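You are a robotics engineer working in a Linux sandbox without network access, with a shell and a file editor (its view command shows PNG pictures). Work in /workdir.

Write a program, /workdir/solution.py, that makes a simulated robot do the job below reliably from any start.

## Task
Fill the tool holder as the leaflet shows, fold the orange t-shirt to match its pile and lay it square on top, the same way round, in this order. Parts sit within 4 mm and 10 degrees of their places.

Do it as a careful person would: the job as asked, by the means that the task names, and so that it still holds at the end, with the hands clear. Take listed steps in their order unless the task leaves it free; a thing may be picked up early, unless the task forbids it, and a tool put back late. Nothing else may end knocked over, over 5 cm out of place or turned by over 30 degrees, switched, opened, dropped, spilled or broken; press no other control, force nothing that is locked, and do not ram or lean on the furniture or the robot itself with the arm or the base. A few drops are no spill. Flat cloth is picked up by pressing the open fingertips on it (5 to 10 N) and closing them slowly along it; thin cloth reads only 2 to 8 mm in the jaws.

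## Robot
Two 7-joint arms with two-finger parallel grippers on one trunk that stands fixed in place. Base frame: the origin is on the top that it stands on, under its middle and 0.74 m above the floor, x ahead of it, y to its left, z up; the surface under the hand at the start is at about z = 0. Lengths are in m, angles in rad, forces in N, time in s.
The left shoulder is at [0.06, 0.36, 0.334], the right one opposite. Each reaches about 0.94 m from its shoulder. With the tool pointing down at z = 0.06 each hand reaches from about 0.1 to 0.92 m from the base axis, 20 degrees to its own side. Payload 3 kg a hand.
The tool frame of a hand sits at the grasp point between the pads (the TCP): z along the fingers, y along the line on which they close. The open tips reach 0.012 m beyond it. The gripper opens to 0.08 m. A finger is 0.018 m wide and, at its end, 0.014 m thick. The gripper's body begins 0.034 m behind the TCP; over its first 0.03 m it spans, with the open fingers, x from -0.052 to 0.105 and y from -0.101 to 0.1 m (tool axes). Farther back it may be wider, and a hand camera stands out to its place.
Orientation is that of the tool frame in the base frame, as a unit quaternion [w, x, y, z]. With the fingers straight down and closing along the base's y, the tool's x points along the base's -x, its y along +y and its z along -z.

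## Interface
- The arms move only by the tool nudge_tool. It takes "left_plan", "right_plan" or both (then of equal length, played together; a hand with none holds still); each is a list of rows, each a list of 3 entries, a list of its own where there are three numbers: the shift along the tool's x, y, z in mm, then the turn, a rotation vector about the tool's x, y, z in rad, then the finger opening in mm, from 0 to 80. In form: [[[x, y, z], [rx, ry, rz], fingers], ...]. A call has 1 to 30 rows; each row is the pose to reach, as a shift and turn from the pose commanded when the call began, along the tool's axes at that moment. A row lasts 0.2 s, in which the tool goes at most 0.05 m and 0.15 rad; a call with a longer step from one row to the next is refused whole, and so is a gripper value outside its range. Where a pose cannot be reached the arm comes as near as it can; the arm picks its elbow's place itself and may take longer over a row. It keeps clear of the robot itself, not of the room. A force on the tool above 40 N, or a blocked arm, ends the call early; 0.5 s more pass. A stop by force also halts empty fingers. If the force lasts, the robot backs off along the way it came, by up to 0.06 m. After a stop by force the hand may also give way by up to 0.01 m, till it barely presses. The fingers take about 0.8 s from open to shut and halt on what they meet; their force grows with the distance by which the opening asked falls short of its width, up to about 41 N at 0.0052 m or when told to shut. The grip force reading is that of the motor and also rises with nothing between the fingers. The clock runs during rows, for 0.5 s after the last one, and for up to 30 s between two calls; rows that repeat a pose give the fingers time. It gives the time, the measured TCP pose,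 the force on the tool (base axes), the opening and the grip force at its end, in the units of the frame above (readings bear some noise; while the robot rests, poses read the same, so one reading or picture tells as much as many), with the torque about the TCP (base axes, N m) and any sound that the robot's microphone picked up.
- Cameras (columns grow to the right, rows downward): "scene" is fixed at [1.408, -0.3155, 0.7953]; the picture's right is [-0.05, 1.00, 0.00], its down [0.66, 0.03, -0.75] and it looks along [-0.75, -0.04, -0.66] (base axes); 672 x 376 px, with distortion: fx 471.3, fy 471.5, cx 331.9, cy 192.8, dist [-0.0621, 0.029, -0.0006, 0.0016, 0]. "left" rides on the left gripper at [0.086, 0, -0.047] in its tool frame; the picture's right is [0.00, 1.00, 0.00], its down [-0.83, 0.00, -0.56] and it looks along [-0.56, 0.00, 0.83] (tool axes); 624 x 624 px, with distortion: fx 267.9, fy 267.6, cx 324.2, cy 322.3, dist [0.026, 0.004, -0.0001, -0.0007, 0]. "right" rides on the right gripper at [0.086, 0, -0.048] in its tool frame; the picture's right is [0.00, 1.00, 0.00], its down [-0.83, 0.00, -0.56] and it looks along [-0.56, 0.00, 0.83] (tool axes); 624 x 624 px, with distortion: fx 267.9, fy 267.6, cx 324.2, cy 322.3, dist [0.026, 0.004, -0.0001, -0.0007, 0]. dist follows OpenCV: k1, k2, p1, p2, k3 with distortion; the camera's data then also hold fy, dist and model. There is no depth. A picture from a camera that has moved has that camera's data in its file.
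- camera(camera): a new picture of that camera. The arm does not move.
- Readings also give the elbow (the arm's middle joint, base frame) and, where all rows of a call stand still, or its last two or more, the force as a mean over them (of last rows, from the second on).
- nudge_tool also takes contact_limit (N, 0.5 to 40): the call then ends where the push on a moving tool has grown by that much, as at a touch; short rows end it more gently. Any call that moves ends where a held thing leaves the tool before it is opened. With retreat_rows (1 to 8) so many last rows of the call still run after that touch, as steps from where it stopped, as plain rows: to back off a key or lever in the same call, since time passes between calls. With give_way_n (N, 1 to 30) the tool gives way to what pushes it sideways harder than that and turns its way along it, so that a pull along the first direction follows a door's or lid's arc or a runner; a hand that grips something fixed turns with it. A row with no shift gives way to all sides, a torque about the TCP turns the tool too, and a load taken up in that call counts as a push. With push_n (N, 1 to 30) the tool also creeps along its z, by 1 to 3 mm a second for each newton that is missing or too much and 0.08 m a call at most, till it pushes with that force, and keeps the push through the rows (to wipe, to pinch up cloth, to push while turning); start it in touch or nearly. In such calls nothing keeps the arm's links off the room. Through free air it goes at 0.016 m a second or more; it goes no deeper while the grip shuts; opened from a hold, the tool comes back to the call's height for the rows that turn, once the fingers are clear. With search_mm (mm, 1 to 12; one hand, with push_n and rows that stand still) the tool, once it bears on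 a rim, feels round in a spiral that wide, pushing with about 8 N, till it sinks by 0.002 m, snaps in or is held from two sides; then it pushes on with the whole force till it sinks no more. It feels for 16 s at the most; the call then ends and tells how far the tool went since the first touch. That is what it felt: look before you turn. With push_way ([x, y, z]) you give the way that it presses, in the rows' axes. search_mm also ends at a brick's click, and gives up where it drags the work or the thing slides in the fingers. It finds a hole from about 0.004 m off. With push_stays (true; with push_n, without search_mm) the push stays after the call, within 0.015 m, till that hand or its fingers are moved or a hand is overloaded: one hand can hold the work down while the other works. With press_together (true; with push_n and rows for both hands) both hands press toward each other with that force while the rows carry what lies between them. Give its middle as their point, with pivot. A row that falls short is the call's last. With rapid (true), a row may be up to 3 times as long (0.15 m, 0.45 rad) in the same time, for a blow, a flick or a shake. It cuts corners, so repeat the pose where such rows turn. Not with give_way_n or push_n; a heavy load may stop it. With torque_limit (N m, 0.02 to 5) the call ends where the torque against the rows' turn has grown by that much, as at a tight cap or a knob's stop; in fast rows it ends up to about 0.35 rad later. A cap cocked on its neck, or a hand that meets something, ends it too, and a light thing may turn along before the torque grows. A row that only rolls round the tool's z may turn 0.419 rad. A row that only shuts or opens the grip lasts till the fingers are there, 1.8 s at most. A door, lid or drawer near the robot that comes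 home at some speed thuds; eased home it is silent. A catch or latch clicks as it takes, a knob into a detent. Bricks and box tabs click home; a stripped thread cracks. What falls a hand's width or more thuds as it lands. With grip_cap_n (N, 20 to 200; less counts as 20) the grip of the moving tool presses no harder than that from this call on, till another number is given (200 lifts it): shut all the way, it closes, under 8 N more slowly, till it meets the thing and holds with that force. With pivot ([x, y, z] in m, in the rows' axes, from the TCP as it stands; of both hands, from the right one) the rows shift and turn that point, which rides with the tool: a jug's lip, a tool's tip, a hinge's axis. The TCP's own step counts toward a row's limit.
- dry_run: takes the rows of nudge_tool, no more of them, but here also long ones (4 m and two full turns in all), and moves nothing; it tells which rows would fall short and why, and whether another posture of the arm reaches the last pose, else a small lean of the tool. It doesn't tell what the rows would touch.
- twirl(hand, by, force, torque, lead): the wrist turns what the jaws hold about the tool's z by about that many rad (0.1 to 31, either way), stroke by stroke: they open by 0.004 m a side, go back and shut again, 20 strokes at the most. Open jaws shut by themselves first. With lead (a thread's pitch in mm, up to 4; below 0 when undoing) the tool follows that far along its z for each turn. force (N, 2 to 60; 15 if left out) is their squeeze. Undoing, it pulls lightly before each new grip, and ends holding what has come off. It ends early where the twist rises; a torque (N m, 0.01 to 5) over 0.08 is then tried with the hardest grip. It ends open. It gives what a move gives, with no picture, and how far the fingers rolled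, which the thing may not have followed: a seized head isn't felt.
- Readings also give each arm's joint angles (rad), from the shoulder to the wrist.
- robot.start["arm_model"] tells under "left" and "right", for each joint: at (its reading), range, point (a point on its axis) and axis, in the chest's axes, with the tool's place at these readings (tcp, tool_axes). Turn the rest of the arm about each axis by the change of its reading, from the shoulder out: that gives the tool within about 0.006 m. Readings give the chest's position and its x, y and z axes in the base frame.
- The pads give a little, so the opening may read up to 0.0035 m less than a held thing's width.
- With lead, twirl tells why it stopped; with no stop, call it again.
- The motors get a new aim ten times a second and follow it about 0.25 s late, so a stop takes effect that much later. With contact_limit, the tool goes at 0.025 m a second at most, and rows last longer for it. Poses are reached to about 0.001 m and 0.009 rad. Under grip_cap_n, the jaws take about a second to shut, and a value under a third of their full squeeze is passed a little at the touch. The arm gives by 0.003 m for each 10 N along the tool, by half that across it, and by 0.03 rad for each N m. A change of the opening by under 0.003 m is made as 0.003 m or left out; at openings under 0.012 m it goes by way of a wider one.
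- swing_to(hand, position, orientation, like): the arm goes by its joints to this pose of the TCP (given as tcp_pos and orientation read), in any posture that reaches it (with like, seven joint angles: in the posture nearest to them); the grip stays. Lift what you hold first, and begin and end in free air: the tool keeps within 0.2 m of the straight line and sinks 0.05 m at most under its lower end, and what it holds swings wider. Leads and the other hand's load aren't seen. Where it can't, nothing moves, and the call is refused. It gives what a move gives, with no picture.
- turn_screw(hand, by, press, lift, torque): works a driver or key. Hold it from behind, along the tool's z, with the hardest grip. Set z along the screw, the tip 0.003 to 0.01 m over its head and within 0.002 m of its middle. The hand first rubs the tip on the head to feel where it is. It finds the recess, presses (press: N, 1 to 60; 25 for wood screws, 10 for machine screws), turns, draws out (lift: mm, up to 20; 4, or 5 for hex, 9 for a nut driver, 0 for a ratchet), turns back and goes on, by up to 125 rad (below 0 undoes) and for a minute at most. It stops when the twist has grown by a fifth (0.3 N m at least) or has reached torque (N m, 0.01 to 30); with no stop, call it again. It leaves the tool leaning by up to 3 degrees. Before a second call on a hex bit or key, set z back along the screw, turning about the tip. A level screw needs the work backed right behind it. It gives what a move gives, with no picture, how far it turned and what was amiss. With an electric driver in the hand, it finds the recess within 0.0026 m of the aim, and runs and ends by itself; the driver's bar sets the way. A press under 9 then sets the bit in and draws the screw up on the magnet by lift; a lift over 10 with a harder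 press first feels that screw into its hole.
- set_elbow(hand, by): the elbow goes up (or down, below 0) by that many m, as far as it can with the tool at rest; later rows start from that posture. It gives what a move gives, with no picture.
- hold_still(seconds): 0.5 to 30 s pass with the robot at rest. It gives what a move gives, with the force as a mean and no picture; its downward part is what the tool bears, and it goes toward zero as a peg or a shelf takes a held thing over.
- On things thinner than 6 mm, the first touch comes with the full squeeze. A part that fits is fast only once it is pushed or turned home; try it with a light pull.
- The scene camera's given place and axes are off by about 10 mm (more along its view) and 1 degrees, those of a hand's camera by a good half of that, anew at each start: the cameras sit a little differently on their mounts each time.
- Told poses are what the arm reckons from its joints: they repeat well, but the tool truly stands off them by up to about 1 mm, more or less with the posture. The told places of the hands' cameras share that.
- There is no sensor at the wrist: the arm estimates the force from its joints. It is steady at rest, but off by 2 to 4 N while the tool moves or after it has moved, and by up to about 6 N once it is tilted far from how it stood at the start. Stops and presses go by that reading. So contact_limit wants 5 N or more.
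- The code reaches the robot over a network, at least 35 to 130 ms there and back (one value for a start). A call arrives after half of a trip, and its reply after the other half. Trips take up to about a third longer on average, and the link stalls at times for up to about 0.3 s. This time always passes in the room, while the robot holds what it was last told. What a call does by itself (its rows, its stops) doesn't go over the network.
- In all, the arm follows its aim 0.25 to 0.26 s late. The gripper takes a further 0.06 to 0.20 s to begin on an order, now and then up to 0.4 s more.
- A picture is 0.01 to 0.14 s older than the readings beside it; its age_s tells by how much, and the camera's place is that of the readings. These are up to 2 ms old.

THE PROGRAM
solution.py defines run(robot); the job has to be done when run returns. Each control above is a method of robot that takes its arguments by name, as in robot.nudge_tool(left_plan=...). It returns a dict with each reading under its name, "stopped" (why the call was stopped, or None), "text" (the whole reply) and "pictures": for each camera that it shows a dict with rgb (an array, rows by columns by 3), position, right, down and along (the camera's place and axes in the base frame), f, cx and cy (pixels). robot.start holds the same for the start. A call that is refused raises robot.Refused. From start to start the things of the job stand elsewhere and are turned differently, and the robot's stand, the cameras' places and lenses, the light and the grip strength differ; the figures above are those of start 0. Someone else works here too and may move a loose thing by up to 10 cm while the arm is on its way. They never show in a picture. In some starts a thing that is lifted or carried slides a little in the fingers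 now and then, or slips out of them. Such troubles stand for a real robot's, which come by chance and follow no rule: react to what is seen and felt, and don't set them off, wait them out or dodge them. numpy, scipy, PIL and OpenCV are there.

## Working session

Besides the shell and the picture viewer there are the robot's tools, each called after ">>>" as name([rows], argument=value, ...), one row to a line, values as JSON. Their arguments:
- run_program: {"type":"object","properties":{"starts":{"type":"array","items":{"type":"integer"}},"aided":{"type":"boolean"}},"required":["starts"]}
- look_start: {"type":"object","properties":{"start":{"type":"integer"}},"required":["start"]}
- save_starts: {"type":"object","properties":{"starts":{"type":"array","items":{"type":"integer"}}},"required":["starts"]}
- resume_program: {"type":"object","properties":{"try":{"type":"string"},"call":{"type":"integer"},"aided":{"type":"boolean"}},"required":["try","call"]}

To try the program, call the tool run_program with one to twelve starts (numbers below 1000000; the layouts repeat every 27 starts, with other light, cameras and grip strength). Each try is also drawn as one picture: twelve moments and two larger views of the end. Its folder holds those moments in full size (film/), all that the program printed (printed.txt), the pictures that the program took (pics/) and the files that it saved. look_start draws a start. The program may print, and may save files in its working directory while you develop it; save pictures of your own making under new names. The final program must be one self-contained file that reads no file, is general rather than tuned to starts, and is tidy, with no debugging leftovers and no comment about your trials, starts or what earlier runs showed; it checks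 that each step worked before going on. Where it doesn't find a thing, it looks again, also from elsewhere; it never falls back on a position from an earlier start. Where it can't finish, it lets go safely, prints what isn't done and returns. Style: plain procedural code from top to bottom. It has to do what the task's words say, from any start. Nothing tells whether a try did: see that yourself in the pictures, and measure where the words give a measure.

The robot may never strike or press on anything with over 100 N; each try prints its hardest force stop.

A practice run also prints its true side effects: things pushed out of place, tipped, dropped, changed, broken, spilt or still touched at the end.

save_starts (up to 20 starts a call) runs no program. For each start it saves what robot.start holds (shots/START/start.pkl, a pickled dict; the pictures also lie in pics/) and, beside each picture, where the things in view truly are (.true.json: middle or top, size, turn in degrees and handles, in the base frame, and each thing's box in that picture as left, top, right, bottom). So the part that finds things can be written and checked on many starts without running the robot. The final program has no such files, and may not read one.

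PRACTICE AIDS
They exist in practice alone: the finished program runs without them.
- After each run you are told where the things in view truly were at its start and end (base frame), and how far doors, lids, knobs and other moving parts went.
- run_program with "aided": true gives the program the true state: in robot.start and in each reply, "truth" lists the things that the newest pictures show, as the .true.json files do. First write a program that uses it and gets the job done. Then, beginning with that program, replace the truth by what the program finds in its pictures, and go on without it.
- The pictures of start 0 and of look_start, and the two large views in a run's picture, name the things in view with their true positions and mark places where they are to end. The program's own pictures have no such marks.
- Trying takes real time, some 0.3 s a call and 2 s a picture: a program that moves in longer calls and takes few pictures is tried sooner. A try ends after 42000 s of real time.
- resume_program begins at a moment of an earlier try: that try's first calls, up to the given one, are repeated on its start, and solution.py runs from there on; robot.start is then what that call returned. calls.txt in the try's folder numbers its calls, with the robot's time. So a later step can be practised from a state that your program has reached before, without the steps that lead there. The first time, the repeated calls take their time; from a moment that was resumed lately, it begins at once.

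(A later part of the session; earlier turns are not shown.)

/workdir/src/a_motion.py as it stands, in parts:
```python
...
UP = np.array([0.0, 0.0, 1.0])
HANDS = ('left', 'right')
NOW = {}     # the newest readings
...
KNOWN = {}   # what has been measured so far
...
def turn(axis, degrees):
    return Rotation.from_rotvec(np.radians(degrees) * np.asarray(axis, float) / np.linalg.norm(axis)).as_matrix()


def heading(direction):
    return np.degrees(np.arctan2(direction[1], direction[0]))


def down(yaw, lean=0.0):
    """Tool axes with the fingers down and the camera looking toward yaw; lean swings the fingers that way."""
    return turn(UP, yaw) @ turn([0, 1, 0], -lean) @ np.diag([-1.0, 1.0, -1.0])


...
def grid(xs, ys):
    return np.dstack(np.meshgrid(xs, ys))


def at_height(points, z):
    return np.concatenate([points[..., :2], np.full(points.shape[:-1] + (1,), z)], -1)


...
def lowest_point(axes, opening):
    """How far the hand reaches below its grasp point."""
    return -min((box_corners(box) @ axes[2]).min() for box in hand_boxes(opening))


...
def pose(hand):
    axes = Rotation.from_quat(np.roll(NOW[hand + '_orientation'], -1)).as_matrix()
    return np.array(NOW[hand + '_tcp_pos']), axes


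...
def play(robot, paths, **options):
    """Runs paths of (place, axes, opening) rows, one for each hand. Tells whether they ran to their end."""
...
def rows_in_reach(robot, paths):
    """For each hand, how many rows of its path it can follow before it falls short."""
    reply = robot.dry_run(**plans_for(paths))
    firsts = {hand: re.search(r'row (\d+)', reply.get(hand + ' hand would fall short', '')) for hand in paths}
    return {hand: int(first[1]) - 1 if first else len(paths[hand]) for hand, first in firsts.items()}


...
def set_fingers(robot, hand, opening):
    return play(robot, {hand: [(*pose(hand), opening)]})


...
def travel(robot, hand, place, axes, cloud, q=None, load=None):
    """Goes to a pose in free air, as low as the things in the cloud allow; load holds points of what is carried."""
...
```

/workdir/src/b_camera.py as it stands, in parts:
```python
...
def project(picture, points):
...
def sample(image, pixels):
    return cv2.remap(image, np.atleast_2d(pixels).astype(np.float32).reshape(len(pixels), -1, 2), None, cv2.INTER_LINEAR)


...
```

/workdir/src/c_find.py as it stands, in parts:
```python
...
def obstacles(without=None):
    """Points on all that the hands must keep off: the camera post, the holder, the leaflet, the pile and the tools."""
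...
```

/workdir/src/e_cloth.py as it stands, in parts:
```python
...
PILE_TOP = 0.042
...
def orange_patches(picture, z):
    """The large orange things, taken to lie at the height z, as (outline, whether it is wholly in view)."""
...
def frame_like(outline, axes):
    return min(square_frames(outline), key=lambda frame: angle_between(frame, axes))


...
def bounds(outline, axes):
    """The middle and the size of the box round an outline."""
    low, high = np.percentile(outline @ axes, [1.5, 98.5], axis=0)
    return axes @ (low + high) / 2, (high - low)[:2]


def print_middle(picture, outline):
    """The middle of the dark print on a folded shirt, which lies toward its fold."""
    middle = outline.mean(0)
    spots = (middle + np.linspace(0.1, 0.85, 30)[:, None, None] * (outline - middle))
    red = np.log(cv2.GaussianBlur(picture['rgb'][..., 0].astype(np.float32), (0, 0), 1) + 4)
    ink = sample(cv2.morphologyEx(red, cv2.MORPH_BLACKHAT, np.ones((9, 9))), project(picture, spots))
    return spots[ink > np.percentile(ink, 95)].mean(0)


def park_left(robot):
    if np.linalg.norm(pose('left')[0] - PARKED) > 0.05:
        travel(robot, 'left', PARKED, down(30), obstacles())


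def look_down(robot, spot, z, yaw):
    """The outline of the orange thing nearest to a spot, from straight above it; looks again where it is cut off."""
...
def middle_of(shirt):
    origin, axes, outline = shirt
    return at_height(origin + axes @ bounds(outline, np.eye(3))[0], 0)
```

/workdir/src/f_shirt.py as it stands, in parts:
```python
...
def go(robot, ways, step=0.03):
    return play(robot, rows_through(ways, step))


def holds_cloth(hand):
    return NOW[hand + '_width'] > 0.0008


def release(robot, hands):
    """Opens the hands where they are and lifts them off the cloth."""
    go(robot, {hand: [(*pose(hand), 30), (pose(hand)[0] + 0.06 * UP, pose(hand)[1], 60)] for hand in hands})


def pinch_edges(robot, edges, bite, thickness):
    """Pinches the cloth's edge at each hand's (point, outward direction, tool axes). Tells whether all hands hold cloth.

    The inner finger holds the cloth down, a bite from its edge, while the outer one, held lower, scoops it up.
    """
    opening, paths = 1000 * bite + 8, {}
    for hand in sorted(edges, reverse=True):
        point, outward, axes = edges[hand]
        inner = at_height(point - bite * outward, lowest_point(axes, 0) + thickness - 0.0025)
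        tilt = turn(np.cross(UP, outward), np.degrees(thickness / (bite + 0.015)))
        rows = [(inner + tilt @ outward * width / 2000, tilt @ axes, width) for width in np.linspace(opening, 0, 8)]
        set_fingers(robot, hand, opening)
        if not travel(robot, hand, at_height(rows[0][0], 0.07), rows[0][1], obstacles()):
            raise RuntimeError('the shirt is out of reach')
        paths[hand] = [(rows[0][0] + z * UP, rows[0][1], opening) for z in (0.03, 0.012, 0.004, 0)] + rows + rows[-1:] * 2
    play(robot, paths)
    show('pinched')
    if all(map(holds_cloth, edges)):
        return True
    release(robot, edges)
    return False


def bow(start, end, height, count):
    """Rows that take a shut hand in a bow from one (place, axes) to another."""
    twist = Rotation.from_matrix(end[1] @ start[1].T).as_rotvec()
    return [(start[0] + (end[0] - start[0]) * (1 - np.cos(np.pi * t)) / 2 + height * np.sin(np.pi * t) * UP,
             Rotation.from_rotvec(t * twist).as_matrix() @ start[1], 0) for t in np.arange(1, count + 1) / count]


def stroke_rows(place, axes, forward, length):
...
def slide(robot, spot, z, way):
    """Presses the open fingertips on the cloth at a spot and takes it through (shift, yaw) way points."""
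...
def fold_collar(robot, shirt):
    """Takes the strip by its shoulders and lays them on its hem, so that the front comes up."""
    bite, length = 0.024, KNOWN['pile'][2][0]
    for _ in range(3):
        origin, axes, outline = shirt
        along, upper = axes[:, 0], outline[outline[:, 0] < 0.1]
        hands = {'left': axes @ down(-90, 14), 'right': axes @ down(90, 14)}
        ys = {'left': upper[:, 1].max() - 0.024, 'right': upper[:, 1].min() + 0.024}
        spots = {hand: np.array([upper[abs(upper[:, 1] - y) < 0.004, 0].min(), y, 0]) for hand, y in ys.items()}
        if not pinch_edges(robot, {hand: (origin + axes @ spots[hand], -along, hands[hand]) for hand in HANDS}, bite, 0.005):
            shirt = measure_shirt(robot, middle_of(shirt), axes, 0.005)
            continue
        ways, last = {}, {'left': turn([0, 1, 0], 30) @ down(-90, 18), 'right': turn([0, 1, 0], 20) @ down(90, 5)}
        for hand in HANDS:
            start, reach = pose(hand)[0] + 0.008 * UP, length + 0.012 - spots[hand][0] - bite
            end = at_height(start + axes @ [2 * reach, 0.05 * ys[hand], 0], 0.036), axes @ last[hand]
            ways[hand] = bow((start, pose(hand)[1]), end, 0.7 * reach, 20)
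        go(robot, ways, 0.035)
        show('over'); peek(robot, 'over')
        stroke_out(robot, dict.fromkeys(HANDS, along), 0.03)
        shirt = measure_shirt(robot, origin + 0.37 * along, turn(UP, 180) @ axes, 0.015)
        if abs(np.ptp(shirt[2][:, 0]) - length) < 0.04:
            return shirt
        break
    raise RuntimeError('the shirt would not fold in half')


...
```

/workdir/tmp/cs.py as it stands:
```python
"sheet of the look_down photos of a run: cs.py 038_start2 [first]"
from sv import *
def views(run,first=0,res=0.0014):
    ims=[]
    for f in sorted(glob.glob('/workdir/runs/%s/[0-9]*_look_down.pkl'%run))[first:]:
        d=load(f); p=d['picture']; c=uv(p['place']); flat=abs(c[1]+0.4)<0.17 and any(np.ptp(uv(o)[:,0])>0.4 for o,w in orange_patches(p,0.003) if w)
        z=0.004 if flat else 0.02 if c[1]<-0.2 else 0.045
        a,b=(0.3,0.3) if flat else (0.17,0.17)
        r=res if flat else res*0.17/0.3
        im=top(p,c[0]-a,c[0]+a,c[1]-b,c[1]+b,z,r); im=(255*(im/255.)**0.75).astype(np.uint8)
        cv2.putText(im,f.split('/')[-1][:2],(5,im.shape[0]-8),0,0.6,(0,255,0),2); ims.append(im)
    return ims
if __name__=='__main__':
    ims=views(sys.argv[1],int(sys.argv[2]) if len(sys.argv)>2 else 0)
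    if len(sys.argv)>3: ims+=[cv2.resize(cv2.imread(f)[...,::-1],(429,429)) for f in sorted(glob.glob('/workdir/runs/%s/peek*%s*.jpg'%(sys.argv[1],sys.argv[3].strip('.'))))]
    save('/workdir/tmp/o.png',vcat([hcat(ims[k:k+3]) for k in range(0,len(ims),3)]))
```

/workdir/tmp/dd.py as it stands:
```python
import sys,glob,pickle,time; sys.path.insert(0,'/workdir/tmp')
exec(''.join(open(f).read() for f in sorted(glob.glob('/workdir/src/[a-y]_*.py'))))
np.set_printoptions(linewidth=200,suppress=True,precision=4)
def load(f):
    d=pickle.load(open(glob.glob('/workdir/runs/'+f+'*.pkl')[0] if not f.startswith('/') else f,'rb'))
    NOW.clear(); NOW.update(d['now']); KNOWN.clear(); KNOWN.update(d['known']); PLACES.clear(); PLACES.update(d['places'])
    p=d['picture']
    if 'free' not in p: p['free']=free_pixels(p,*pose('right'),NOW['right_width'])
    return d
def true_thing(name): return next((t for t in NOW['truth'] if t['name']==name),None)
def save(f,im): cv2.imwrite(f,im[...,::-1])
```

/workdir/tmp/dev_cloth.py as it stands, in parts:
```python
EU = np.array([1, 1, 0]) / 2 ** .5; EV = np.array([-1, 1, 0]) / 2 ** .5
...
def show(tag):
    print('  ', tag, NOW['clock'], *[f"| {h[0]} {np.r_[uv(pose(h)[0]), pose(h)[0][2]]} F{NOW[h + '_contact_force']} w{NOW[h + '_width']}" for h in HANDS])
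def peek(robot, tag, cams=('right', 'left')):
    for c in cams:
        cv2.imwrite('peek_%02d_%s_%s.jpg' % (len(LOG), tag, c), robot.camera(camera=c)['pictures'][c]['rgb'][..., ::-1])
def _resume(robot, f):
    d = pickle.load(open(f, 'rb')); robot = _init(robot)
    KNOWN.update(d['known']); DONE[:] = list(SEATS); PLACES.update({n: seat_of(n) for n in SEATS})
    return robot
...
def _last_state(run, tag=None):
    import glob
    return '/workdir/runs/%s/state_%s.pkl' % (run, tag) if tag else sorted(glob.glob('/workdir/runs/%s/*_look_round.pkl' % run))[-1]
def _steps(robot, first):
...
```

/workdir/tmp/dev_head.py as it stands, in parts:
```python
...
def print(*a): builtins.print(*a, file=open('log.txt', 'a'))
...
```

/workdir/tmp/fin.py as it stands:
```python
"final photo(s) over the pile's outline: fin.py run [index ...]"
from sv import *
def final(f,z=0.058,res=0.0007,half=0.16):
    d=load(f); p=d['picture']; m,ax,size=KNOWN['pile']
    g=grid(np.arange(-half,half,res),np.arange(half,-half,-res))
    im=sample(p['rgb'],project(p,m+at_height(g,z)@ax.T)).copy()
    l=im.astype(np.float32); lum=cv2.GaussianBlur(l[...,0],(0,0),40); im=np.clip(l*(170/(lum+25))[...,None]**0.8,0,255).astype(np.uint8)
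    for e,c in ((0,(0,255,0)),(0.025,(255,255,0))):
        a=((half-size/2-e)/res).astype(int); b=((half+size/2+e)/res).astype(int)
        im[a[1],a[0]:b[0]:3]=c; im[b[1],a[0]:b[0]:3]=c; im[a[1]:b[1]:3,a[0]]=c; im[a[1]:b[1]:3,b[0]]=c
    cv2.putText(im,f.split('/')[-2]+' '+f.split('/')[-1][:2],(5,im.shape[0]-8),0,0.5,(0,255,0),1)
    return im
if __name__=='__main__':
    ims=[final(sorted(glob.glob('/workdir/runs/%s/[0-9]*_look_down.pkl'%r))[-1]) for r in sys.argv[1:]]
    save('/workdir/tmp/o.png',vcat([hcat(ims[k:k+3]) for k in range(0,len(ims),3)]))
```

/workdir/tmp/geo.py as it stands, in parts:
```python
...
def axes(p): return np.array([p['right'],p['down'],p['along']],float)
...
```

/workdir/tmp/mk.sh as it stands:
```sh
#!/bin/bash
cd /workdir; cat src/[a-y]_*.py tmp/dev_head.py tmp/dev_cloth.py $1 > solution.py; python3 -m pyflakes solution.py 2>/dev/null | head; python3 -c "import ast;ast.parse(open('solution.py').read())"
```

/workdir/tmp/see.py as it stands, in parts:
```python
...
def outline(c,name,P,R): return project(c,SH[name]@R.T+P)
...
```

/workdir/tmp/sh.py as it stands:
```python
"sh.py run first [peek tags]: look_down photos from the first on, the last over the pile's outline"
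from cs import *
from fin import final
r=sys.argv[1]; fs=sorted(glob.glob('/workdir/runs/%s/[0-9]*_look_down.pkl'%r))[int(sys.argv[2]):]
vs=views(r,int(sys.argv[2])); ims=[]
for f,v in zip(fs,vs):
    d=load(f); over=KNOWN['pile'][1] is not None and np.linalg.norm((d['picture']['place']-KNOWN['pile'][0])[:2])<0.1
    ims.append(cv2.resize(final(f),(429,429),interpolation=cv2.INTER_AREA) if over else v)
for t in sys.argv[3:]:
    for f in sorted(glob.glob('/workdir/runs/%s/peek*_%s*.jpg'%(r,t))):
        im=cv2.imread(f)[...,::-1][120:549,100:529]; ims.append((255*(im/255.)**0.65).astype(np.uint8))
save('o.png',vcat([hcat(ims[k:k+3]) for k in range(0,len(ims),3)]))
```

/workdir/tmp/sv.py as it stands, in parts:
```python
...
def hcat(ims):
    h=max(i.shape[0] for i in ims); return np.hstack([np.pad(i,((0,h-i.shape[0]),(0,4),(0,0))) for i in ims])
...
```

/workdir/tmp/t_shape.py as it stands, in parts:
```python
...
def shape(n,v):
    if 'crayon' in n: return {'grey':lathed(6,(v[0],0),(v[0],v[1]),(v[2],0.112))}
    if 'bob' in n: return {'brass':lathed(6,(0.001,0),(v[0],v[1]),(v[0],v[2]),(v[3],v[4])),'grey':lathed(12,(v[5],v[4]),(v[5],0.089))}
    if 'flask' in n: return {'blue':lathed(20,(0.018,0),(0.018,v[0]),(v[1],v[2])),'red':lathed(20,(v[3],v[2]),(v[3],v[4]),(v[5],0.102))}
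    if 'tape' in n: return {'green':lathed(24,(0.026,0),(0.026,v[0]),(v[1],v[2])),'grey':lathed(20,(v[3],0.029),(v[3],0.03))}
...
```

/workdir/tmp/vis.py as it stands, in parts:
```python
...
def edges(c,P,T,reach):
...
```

View /workdir/tmp/o.png

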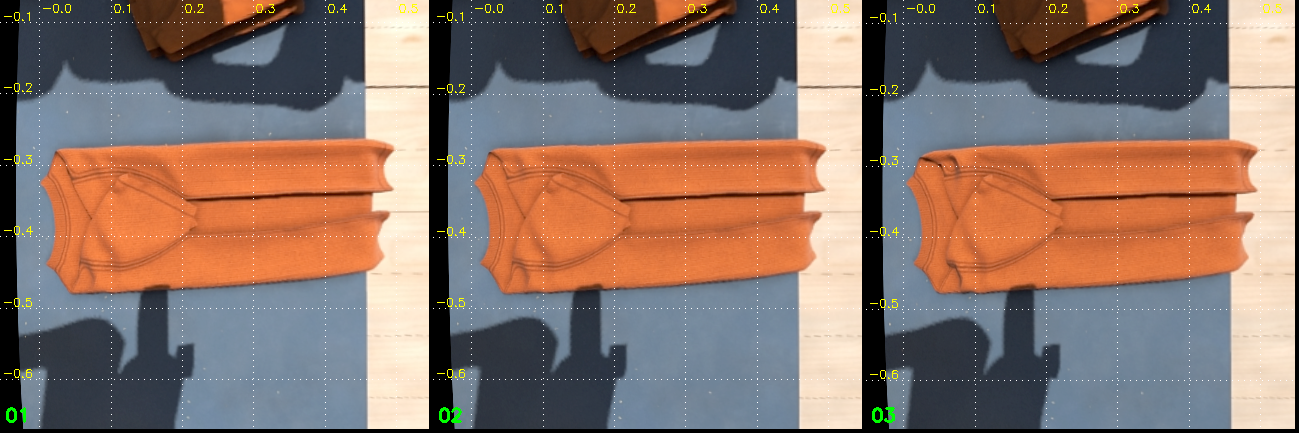

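```bash
cd /workdir; grep -n camera runs/046_start16/calls.txt | tail -4; python3 - <<'E'
s=open('src/f_shirt.py').read()
s=s.replace("opening, paths = 1000 * bite + 8, {}","opening, paths = 1000 * bite + 13, {}")
s=s.replace("    play(robot, paths)\n    show('pinched')","    if thickness == 0.005: play(robot, {h: p[:4] for h, p in paths.items()}); show('down'); peek(robot, 'down'); paths = {h: p[4:] for h, p in paths.items()}\n    play(robot, paths)\n    show('pinched')\n    if thickness == 0.005: peek(robot, 'shut')")
s=s.replace("bite, length = 0.024, KNOWN","bite, length = 0.031, KNOWN")
s=s.replace("upper[:, 1].max() - 0.024, 'right': upper[:, 1].min() + 0.024}","upper[:, 1].max() - 0.021, 'right': upper[:, 1].min() + 0.021}")
open('src/f_shirt.py','w').write(s)
E
cat > tmp/r1.py <<'E'

def run(robot):
    robot = _resume(robot, _last_state('046_start16', 'd'))
    _steps(robot, 'd')
E
tmp/mk.sh tmp/r1.py
```

```text
264:264 426.4 s camera
280:280 457.4 s camera
296:296 489.1 s camera
312:312 521.1 s camera
```

>>> resume_program(try="046_start16", call=264, aided=true)

```text
start 16: the program crashed; ended at 465 s after 30 calls; force stops 1, the hardest at 45 N; side effects: none; picture: runs/047_start16/film.png
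truly, at the start (base frame, m): chalk reel middle [0.907, -0.34, 0.016], turned 130.0 degrees; pocket tape middle [0.83, -0.376, 0.015], turned 130.0 degrees; plumb bob middle [0.762, -0.334, 0.013], turned 133.0 degrees; white crayon middle [0.69, -0.322, 0.009], turned 134.0 degrees; black crayon middle [0.648, -0.254, 0.009], turned 130.0 degrees; chalk flask middle [0.866, -0.433, 0.051], turned 132.0 degrees; orange t-shirt middle [0.418, -0.19, 0.002], its own corners (two of the hem, then the upper outer ends) [[0.473, 0.122, 0.002], [0.73, -0.136, 0.003], [0.522, -0.474, 0.003], [0.134, -0.086, 0.003]], the middle of its top edge [0.26, -0.349, 0.002], 100% lying open; folded orange t-shirt middle [0.187, 0.146, 0.031], turned 154.0 degrees; folded orange t-shirt middle [0.195, 0.141, 0.01], turned 151.0 degrees
truly, at the end (base frame, m): chalk reel middle [0.765, -0.497, 0.053], turned 135.0 degrees; pocket tape middle [0.686, -0.417, 0.052], turned -145.0 degrees; plumb bob middle [0.666, -0.514, 0.049], turned -45.0 degrees; white crayon middle [0.739, -0.583, 0.064], turned -19.0 degrees; black crayon middle [0.706, -0.55, 0.064], turned -2.0 degrees; chalk flask middle [0.626, -0.47, 0.059], turned 107.0 degrees; orange t-shirt middle [0.429, -0.096, 0.006], its own corners (two of the hem, then the upper outer ends) [[0.588, 0.108, 0.008], [0.606, 0.082, 0.007], [0.306, -0.148, 0.021], [0.378, -0.216, 0.015]], the middle of its top edge [0.278, -0.257, 0.002], 52% lying open
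Traceback (most recent call last):
  File "solution.py", line 1361, in run
    _steps(robot, 'd')
    ~~~~~~^^^^^^^^^^^^
  File "solution.py", line 1354, in _steps
    if first < 'e': shirt = fold_collar(robot, shirt); keep('e')
                            ~~~~~~~~~~~^^^^^^^^^^^^^^
  File "solution.py", line 1224, in fold_collar
    raise RuntimeError('the shirt would not fold in half')
RuntimeError: the shirt would not fold in half
```

```bash
cd /workdir/tmp; r=$(ls ../runs | tail -1); cat ../runs/$r/log.txt; python3 sh.py $r 0 down shut over
```

```text
   down 440.9 | l [ 0.027 -0.298  0.018] F[-1.8, 3.0, 11.2] w0.0434 | r [ 0.033 -0.459  0.018] F[-1.6, 1.7, 18.1] w0.0437
   stop 442.2 nudge_tool {} stopped in row 3 (right hand): the force on the tool passed its limit at 45 [ 0.345 -0.304  0.017]
   pinched 442.2 | l [ 0.025 -0.298  0.017] F[-1.1, 0.5, 2.5] w0.0315 | r [ 0.029 -0.459  0.017] F[1.1, -0.4, 2.2] w0.0395
   over 447.3 | l [ 0.426 -0.275  0.037] F[-2.4, 0.7, 1.5] w0.0 | r [ 0.434 -0.444  0.037] F[1.5, 0.0, 0.5] w0.0
   stroke {'left': 0.03, 'right': 0.03}
   0 look_down None 458.6 None
   1 look_down None 461.6 None
   2 look_down None 464.2 None
shirt [ 0.481 -0.357] -177.50000000000003 [-0.007 -0.099] [0.477 0.103]
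```

View /workdir/tmp/o.png

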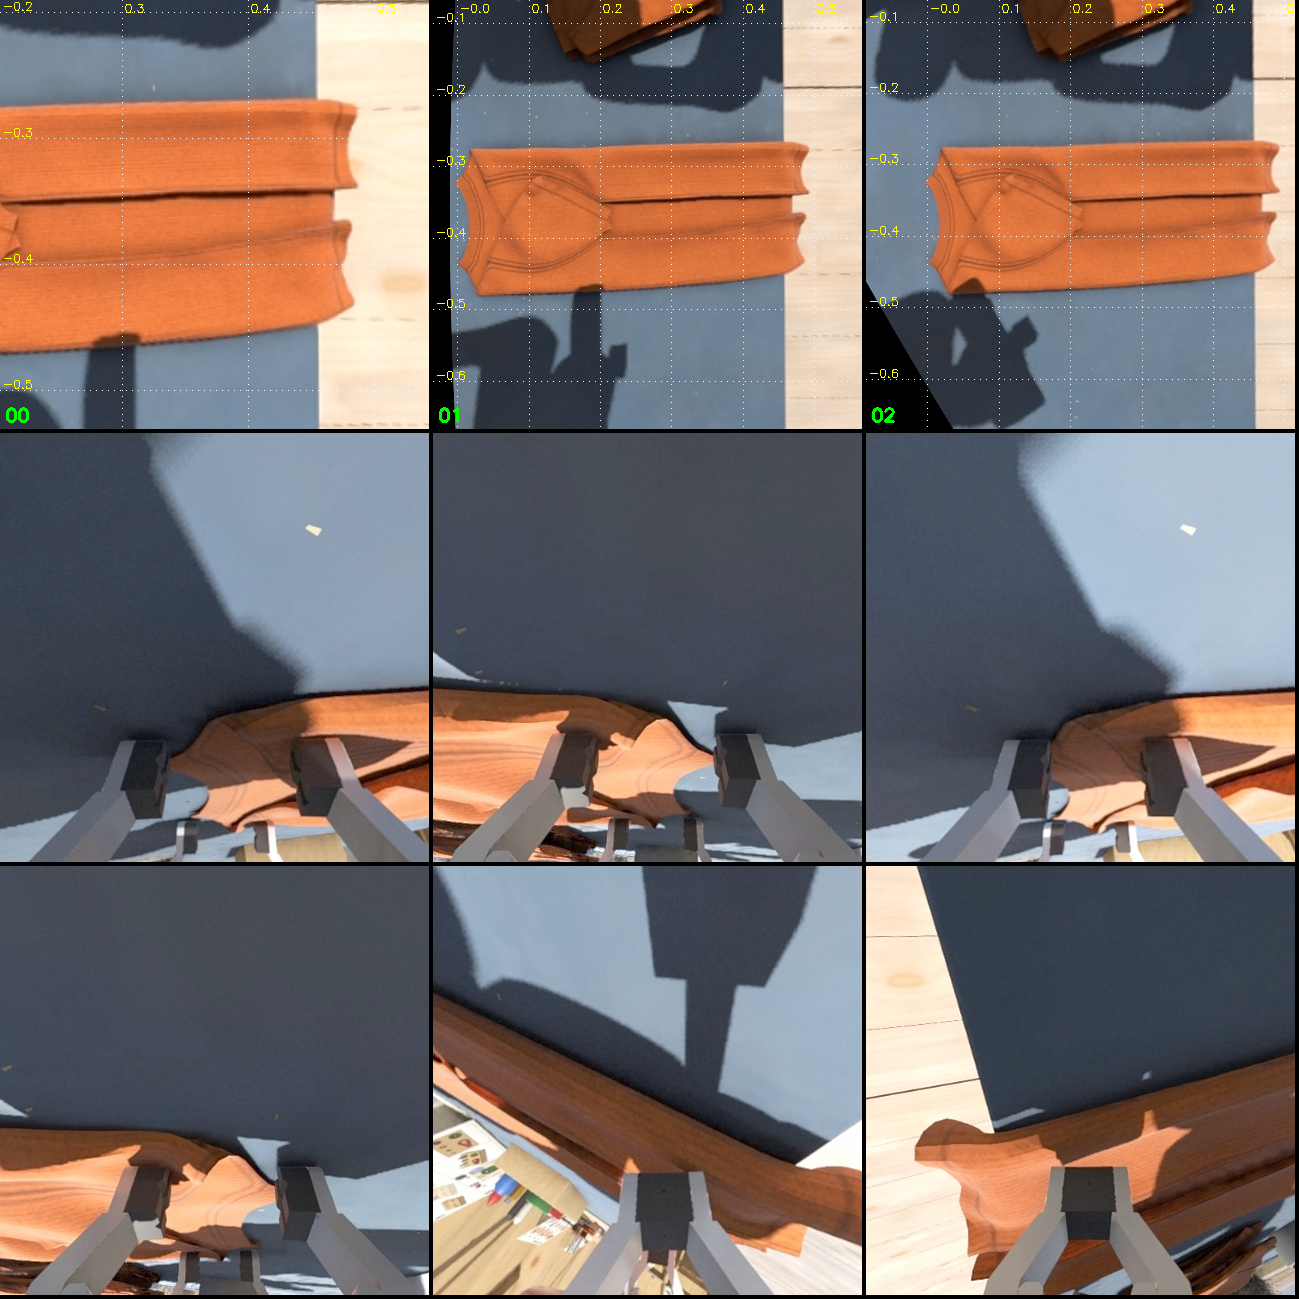

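```bash
cd /workdir; python3 - <<'E'
s=open('src/f_shirt.py').read()
a=s.index('def holds_cloth'); b=s.index('def bow')
s=s[:a]+'''def holds_cloth(hand):
    return 0.0008 < NOW[hand + '_width'] < 0.015


def release(robot, hands):
    """Opens the hands where they are and lifts them off the cloth."""
    go(robot, {hand: [(*pose(hand), 30), (pose(hand)[0] + 0.05 * UP, pose(hand)[1], 45)] for hand in hands})


def pinch_rows(point, outward, axes, bite, thickness):
    """Rows in which the inner finger holds the cloth down, a bite from its edge, and the outer one scoops it up."""
    slope, opening = thickness / (bite + 0.015), bite + 0.012
    tilt, rows = turn(np.cross(UP, outward), np.degrees(slope)), []
    for width in np.linspace(opening, 0, 9):
        z = lowest_point(axes, 0) + max(thickness, slope * (width + 0.014)) - 0.0025
        rows.append((at_height(point - bite * outward, z) + tilt @ outward * width / 2, tilt @ axes, 1000 * width))
    return [(rows[0][0] + z * UP, *rows[0][1:]) for z in (0.05, 0.03, 0.012, 0.004, 0)] + rows + rows[-1:] * 2


def pinch_edges(robot, edges, bite, thickness):
    """Pinches the cloth's edge at each hand's (point, outward direction, tool axes). Tells whether all hands hold cloth."""
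    empty = sorted(edges, reverse=True)
    for part in (1, 0.7, 0.5):
        paths = {hand: pinch_rows(*edges[hand], bite, part * thickness) for hand in empty}
        for hand, ((place, axes, opening), *_) in paths.items():
            set_fingers(robot, hand, opening)
            if part == 1 and not travel(robot, hand, place, axes, obstacles()):
                raise RuntimeError('the shirt is out of reach')
        play(robot, paths)
        show('pinched')
        empty = [hand for hand in empty if not holds_cloth(hand)]
        if not empty:
            return True
        release(robot, empty)
    release(robot, edges)
    return False


'''+s[b:]
s=s.replace("-along, hands[hand]) for hand in HANDS}, bite, 0.005)","-along, hands[hand]) for hand in HANDS}, bite, 0.0035)")
s=s.replace("        ways, last = {}, {'left': turn([0, 1, 0], 30)","        peek(robot, 'shut')\n        ways, last = {}, {'left': turn([0, 1, 0], 30)")
open('src/f_shirt.py','w').write(s)
E
tmp/mk.sh tmp/r1.py
```

```text
(no output)
```

>>> resume_program(try="046_start16", call=264, aided=true)

```text
start 16: the program ran to its end; ended at 519 s after 61 calls; force stops 0; side effects: none; picture: runs/048_start16/film.png
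truly, at the start (base frame, m): chalk reel middle [0.907, -0.34, 0.016], turned 130.0 degrees; pocket tape middle [0.83, -0.376, 0.015], turned 130.0 degrees; plumb bob middle [0.762, -0.334, 0.013], turned 133.0 degrees; white crayon middle [0.69, -0.322, 0.009], turned 134.0 degrees; black crayon middle [0.648, -0.254, 0.009], turned 130.0 degrees; chalk flask middle [0.866, -0.433, 0.051], turned 132.0 degrees; orange t-shirt middle [0.418, -0.19, 0.002], its own corners (two of the hem, then the upper outer ends) [[0.473, 0.122, 0.002], [0.73, -0.136, 0.003], [0.522, -0.474, 0.003], [0.134, -0.086, 0.003]], the middle of its top edge [0.26, -0.349, 0.002], 100% lying open; folded orange t-shirt middle [0.187, 0.146, 0.031], turned 154.0 degrees; folded orange t-shirt middle [0.195, 0.141, 0.01], turned 151.0 degrees
truly, at the end (base frame, m): chalk reel middle [0.765, -0.497, 0.053], turned 135.0 degrees; pocket tape middle [0.686, -0.417, 0.052], turned -145.0 degrees; plumb bob middle [0.666, -0.514, 0.049], turned -45.0 degrees; white crayon middle [0.739, -0.583, 0.064], turned -19.0 degrees; black crayon middle [0.706, -0.55, 0.064], turned -2.0 degrees; chalk flask middle [0.626, -0.47, 0.059], turned 107.0 degrees; orange t-shirt middle [0.212, 0.134, 0.053], its own corners (two of the hem, then the upper outer ends) [[0.16, 0.019, 0.045], [0.141, 0.037, 0.056], [0.18, 0.16, 0.05], [0.151, 0.146, 0.057]], the middle of its top edge [0.15, 0.047, 0.054], 26% lying open; folded orange t-shirt middle [0.187, 0.146, 0.031], turned 154.0 degrees; folded orange t-shirt middle [0.195, 0.141, 0.01], turned 151.0 degrees
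```

```bash
cd /workdir/tmp; r=$(ls ../runs | tail -1); cat ../runs/$r/log.txt; python3 sh.py $r 0 over on_l
```

```text
   pinched 443.4 | l [ 0.046 -0.298  0.018] F[-2.7, 0.1, 7.8] w0.0028 | r [ 0.055 -0.458  0.017] F[-1.7, -0.4, 10.7] w0.0042
   over 448.6 | l [ 0.449 -0.274  0.033] F[-1.5, 0.1, 1.0] w0.0024 | r [ 0.459 -0.441  0.033] F[0.2, 0.8, 2.6] w0.0038
   stroke {'left': 0.03, 'right': 0.03}
   0 look_down None 460.2 None
shirt [ 0.488 -0.346] -177.50000000000003 [-0.002 -0.086] [0.23  0.118]
STATE e 460.2
   stop 467.2 nudge_tool {'contact_limit': 6} stopped in row 6 (right hand): the force on the tool changed by as much as  [0.524 0.006 0.025]
   pressed 467.2 | l [0.671 0.106 0.249] F[0.0, 1.7, 1.5] w0.0752 | r [ 0.375 -0.367  0.025] F[1.1, 1.2, 3.2] w0.0798
   1 look_down None 482.7 None
shirt [ 0.186 -0.372] 13.000000000000007 [-0.001 -0.094] [0.237 0.113]
STATE f 482.7
   pinched 495.9 | l [ 0.354 -0.25   0.022] F[-2.3, 1.2, 4.5] w0.0049 | r [ 0.218 -0.289  0.021] F[0.4, 1.3, 1.2] w0.0063
   landing {'left': 2, 'right': 1} 0.041
   on 502.9 | l [0.294 0.037 0.076] F[1.3, 0.1, 0.9] w0.0046 | r [ 0.158 -0.011  0.075] F[1.8, 0.6, 0.1] w0.0059
   stroke {'left': 0.018, 'right': 0.03}
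   out 508.3 | l [ 0.37  -0.147  0.185] F[-0.5, 0.0, 1.7] w0.0798 | r [ 0.197 -0.203  0.186] F[0.2, 1.4, -0.9] w0.0798
STATE g 508.3
   2 look_down None 518.4 None
```

View /workdir/tmp/o.png

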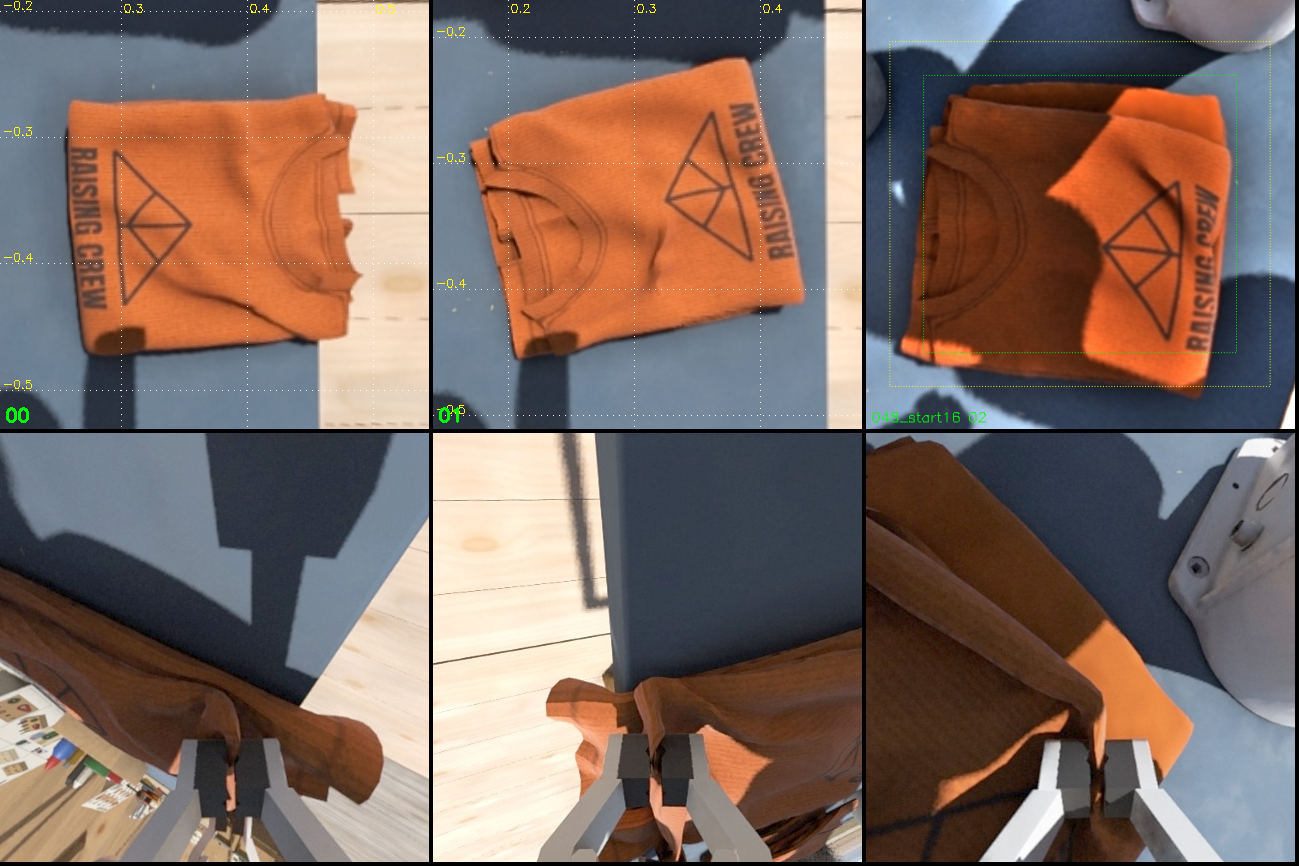

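```bash
cd /workdir; python3 - <<'E'
s=open('src/e_cloth.py').read()
a=s.index('def print_middle'); b=s.index('def park_left')
s=s[:a]+'''def ink_map(picture, middle, axes, half):
    """The dark lines, of the print and the seams, on a level patch round a point; a pixel is 2 mm."""
    red = np.log(cv2.GaussianBlur(picture['rgb'][..., 0].astype(np.float32), (0, 0), 0.8) + 4)
    spots = middle + at_height(grid(*[np.arange(-count, count + 1) * 0.002 for count in np.round(half / 0.002)]), 0) @ axes.T
    ink = sample(cv2.morphologyEx(red, cv2.MORPH_BLACKHAT, np.ones((7, 7))), project(picture, spots))
    return cv2.GaussianBlur(np.minimum(ink, 0.4), (0, 0), 1.5), spots


def print_middle(picture, outline):
    """The middle of the dark print on a folded shirt, which lies toward its fold."""
    middle = outline.mean(0)
    spots = (middle + np.linspace(0.1, 0.85, 30)[:, None, None] * (outline - middle))
    red = np.log(cv2.GaussianBlur(picture['rgb'][..., 0].astype(np.float32), (0, 0), 1) + 4)
    ink = sample(cv2.morphologyEx(red, cv2.MORPH_BLACKHAT, np.ones((9, 9))), project(picture, spots))
    return spots[ink > np.percentile(ink, 95)].mean(0)


'''+s[b:]
open('src/e_cloth.py','w').write(s)
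E
cd tmp; cat > t_reg.py <<'E'
from sv import *
def before(f):
    d=load(f); p=d['picture']; o=min((o for o,w in orange_patches(p,0.015)),key=lambda o:np.linalg.norm((o.mean(0)-p['place'])[:2]))
    ax=frame_like(o,KNOWN['pile'][1]); m,size=bounds(o,ax); return p,at_height(m,0.013),ax,size
def reg(fb,fa,z=0.055):
    p,m,ax,size=before(fb); T=ink_map(p,m,ax,size/2-0.015)[0]
    q=load(fa)['picture']; pm,sq,ps=KNOWN['pile']; res=[]
    for yaw in np.arange(-20,20.1,1):
        I,spots=ink_map(q,at_height(pm,z),sq@turn(UP,yaw),size/2+0.055)
        sc=cv2.matchTemplate(I,T,cv2.TM_CCOEFF_NORMED); r,c=np.unravel_index(sc.argmax(),sc.shape)
        res.append((sc.max(),yaw,((spots[r+T.shape[0]//2,c+T.shape[1]//2]-pm)@sq)[:2]))
    b=max(res,key=lambda r:r[0]); print(fa,b,size,[round(float(r[0]),2) for r in res[::4]])
    return T,ink_map(q,at_height(pm,z),sq,np.array([.15,.15]))[0]
ims=[]
for a in (('043_start2/03','043_start2/04'),('048_start16/01','048_start16/02')):
    ims+=[cv2.resize(np.repeat((np.clip(i/0.3,0,1)*255).astype(np.uint8)[::-1,:,None],3,2),None,fx=2,fy=2) for i in reg(*a)]
save('o.png',hcat(ims))
E
python3 t_reg.py
```

```text
043_start2/04 (np.float32(0.6919771), np.float64(0.0), array([0.014, 0.002])) [0.2422 0.1942] [0.48, 0.49, 0.52, 0.58, 0.66, 0.69, 0.64, 0.58, 0.51, 0.46, 0.43]
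048_start16/02 (np.float32(0.75904626), np.float64(-7.0), array([-0.0086, -0.0211])) [0.236 0.204] [0.45, 0.54, 0.64, 0.76, 0.72, 0.62, 0.51, 0.5, 0.48, 0.47, 0.45]
```

View /workdir/tmp/o.png

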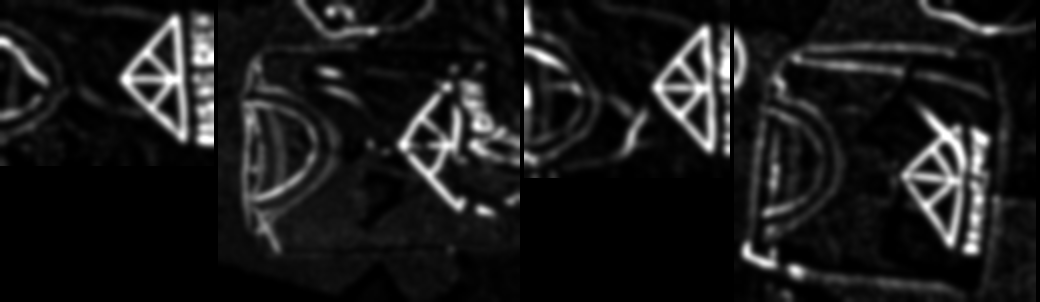

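```bash
cd /workdir; cat >> src/f_shirt.py <<'E'


def offset_on_pile(picture, pattern, size):
    """Where the pattern of the shirt's front shows on the pile, as (likeness, shift in the pile's frame, turn)."""
    middle, square, _ = KNOWN['pile']
    matches = []
    for yaw in range(-25, 26):
        ink, spots = ink_map(picture, middle + (PILE_TOP + 0.013) * UP, square @ turn(UP, yaw), size / 2 + 0.08)
        _, likeness, _, (column, row) = cv2.minMaxLoc(cv2.matchTemplate(ink, pattern, cv2.TM_CCOEFF_NORMED))
        matches.append((likeness, at_height((spots[row + pattern.shape[0] // 2, column + pattern.shape[1] // 2] - middle) @ square, 0), yaw))
    return max(matches, key=lambda match: match[0])


def square_up(robot, shirt):
    """Slides the shirt on the pile until their edges agree."""
    middle, square, _ = KNOWN['pile']
    size = bounds(shirt[2], np.eye(3))[1]
    pattern = ink_map(KNOWN['picture'], middle_of(shirt) + 0.013 * UP, shirt[1], size / 2 - 0.015)[0]
    for attempt in range(4):
        outline, picture = look_down(robot, middle, PILE_TOP, 0)
        likeness, shift, yaw = offset_on_pile(picture, pattern, size)
        print('   on pile', round(likeness, 2), shift, yaw, [(t['centre'], t.get('yaw')) for t in NOW['truth'] if 'shirt' in t['name']])
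        if likeness < 0.5:
            raise RuntimeError('the front of the shirt does not show on the pile')
        if abs(shift).max() + 0.002 * abs(yaw) < 0.012 or attempt == 3:
            return
        first = heading(square[:, 1])
        slide(robot, middle + square @ shift * 0.5, PILE_TOP + 0.01, [(0, first), (-1.15 * square @ shift, first - 1.5 * yaw)])
E
cat > tmp/r1.py <<'E'

def run(robot):
    robot = _resume(robot, _last_state('048_start16', 'g'))
    square_up(robot, KNOWN['_shirt'])
E
tmp/mk.sh tmp/r1.py; tail -3 runs/048_start16/calls.txt
```

```text
323 517.6 s swing_to
324 518.4 s nudge_tool
325 518.8 s camera
```

>>> resume_program(try="048_start16", call=324, aided=true)

```text
start 16: the program ran to its end; ended at 577 s after 43 calls; force stops 0; side effects: none; picture: runs/049_start16/film.png
truly, at the start (base frame, m): chalk reel middle [0.907, -0.34, 0.016], turned 130.0 degrees; pocket tape middle [0.83, -0.376, 0.015], turned 130.0 degrees; plumb bob middle [0.762, -0.334, 0.013], turned 133.0 degrees; white crayon middle [0.69, -0.322, 0.009], turned 134.0 degrees; black crayon middle [0.648, -0.254, 0.009], turned 130.0 degrees; chalk flask middle [0.866, -0.433, 0.051], turned 132.0 degrees; orange t-shirt middle [0.418, -0.19, 0.002], its own corners (two of the hem, then the upper outer ends) [[0.473, 0.122, 0.002], [0.73, -0.136, 0.003], [0.522, -0.474, 0.003], [0.134, -0.086, 0.003]], the middle of its top edge [0.26, -0.349, 0.002], 100% lying open; folded orange t-shirt middle [0.187, 0.146, 0.031], turned 154.0 degrees; folded orange t-shirt middle [0.195, 0.141, 0.01], turned 151.0 degrees
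truly, at the end (base frame, m): chalk reel middle [0.765, -0.497, 0.053], turned 135.0 degrees; pocket tape middle [0.686, -0.417, 0.052], turned -145.0 degrees; plumb bob middle [0.666, -0.514, 0.049], turned -45.0 degrees; white crayon middle [0.739, -0.583, 0.064], turned -19.0 degrees; black crayon middle [0.706, -0.55, 0.064], turned -2.0 degrees; chalk flask middle [0.626, -0.47, 0.059], turned 107.0 degrees; orange t-shirt middle [0.207, 0.14, 0.052], its own corners (two of the hem, then the upper outer ends) [[0.16, 0.019, 0.046], [0.139, 0.049, 0.065], [0.175, 0.165, 0.051], [0.143, 0.157, 0.058]], the middle of its top edge [0.148, 0.062, 0.061], 27% lying open; folded orange t-shirt middle [0.187, 0.146, 0.031], turned 154.0 degrees; folded orange t-shirt middle [0.195, 0.141, 0.01], turned 151.0 degrees
```

```bash
cd /workdir/tmp; r=$(ls ../runs | tail -1); cat ../runs/$r/log.txt; python3 sh.py $r 0
```

```text
   0 look_down None 521.2 None
   on pile 0.76 [-0.009 -0.021  0.   ] -7 [([0.212, 0.134, 0.053], None), ([0.187, 0.146, 0.031], 154.0), ([0.195, 0.141, 0.01], 151.0)]
   stop 530.8 nudge_tool {'contact_limit': 6} stopped in row 6 (right hand): the force on the tool changed by as much as  [0.193 0.139 0.066]
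   pressed 530.8 | l [0.672 0.107 0.25 ] F[-0.2, 1.4, 0.6] w0.0798 | r [ 0.234 -0.038  0.066] F[1.2, 0.6, 4.3] w0.0794
   1 look_down None 539.5 None
   on pile 0.57 [-0.004 -0.003  0.   ] -7 [([0.207, 0.139, 0.053], None), ([0.187, 0.146, 0.031], 154.0), ([0.195, 0.141, 0.01], 151.0)]
   stop 549.0 nudge_tool {'contact_limit': 6} stopped in row 6 (right hand): the force on the tool changed by as much as  [0.186 0.145 0.066]
   pressed 549.0 | l [0.672 0.107 0.25 ] F[-0.8, 0.9, 0.2] w0.0798 | r [ 0.234 -0.029  0.066] F[0.9, -0.2, 3.3] w0.0798
   2 look_down None 557.9 None
   on pile 0.55 [-0.004 -0.003  0.   ] -7 [([0.207, 0.14, 0.052], None), ([0.187, 0.146, 0.031], 154.0), ([0.195, 0.141, 0.01], 151.0)]
   stop 567.6 nudge_tool {'contact_limit': 6} stopped in row 7 (right hand): the force on the tool changed by as much as  [0.186 0.144 0.066]
   pressed 567.6 | l [0.672 0.107 0.25 ] F[-0.8, 1.2, 0.4] w0.0798 | r [ 0.234 -0.029  0.066] F[0.5, -0.1, 3.1] w0.0798
   3 look_down None 576.5 None
   on pile 0.53 [-0.002 -0.004  0.   ] -6 [([0.207, 0.14, 0.052], None), ([0.187, 0.146, 0.031], 154.0), ([0.195, 0.141, 0.01], 151.0)]
```

View /workdir/tmp/o.png

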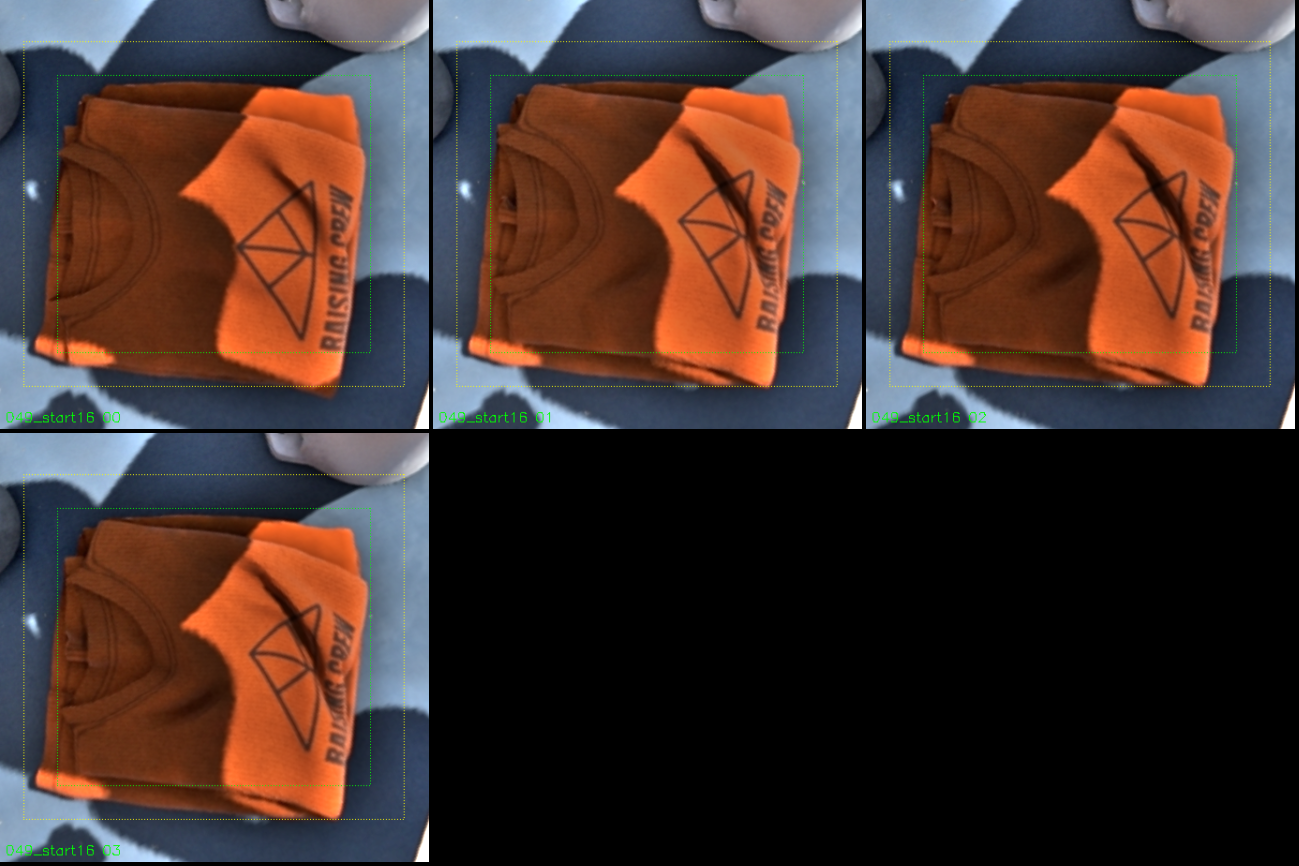

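```bash
cd /workdir; grep -n camera runs/048_start16/calls.txt | tail -8 | tr '\n' ' '; python3 -c "
import numpy as np; p=np.load('tmp/piles.npy'); print(p.shape); print([(k,round(a,3),round(b,3),round(c%180-90)) for k,(a,b,c) in enumerate(p.tolist())])"; cat > tmp/r1.py <<'E'

def run(robot):
    robot = _resume(robot, _last_state('048_start16', 'f'))
    origin, axes, outline = KNOWN['_shirt']
    piles = np.load('/workdir/tmp/piles.npy')
    travel(robot, 'right', np.array([0.45, -0.45, 0.3]), down(45), obstacles())
    set_fingers(robot, 'left', 30)
    print(travel(robot, 'left', origin + axes @ [0.2, 0.08, 0.1], axes @ down(-55, -35), obstacles()), NOW['left_joint angles'])
    for k in (16, 9, 10, 14, 2, 0, 18, 4, 25):
        u, v, yaw = piles[k]; yaw = yaw % 180 - 90
        middle, square = u * EU + v * EV, turn(UP, 45 + yaw)
        print('pile', k, round(u, 3), round(v, 3), round(yaw))
        for lean in (-30, -45, -58):
            row = []
            for y0 in (-30, -45, -60, -75, -90):
                last = square @ down(y0, lean)
                ys = np.arange(0.02, 0.125, 0.01)
                path = [(middle + square @ [0.089, -0.2, 0.11], last, 30)] + [(middle + square @ [0.089, y, 0.078], last, 30) for y in ys]
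                n = rows_in_reach(robot, {'left': path})['left']
                row.append(int(round(1000 * ys[n - 2])) if n > 1 else -1)
            print('   lean', lean, row)
E
tmp/mk.sh tmp/r1.py
```

```text
274:274 443.6 s camera 276:276 448.7 s camera 277:277 448.8 s camera 285:285 460.6 s camera 298:298 483.0 s camera 313:313 503.0 s camera 314:314 503.1 s camera 325:325 518.8 s camera (26, 3)
[(0, 0.296, 0.006, 0), (1, 0.228, -0.011, -12), (2, 0.233, -0.001, -5), (3, 0.225, -0.027, -8), (4, 0.233, -0.011, -21), (5, 0.23, -0.009, -15), (6, 0.224, 0.002, 6), (7, 0.231, -0.004, -11), (8, 0.279, -0.073, 2), (9, 0.219, -0.018, 15), (10, 0.225, -0.016, 9), (11, 0.256, 0.007, -15), (12, 0.275, 0.004, -5), (13, 0.267, -0.053, -1), (14, 0.258, -0.036, 17), (15, 0.237, -0.035, 3), (16, 0.235, -0.029, 19), (17, 0.25, -0.035, -20), (18, 0.229, 0.008, -20), (19, 0.264, -0.031, 6), (20, 0.237, -0.049, -8), (21, 0.221, -0.038, -9), (22, 0.228, 0.001, 6), (23, 0.277, -0.03, -10), (24, 0.245, -0.018, 2), (25, 0.293, -0.085, 2)]
```

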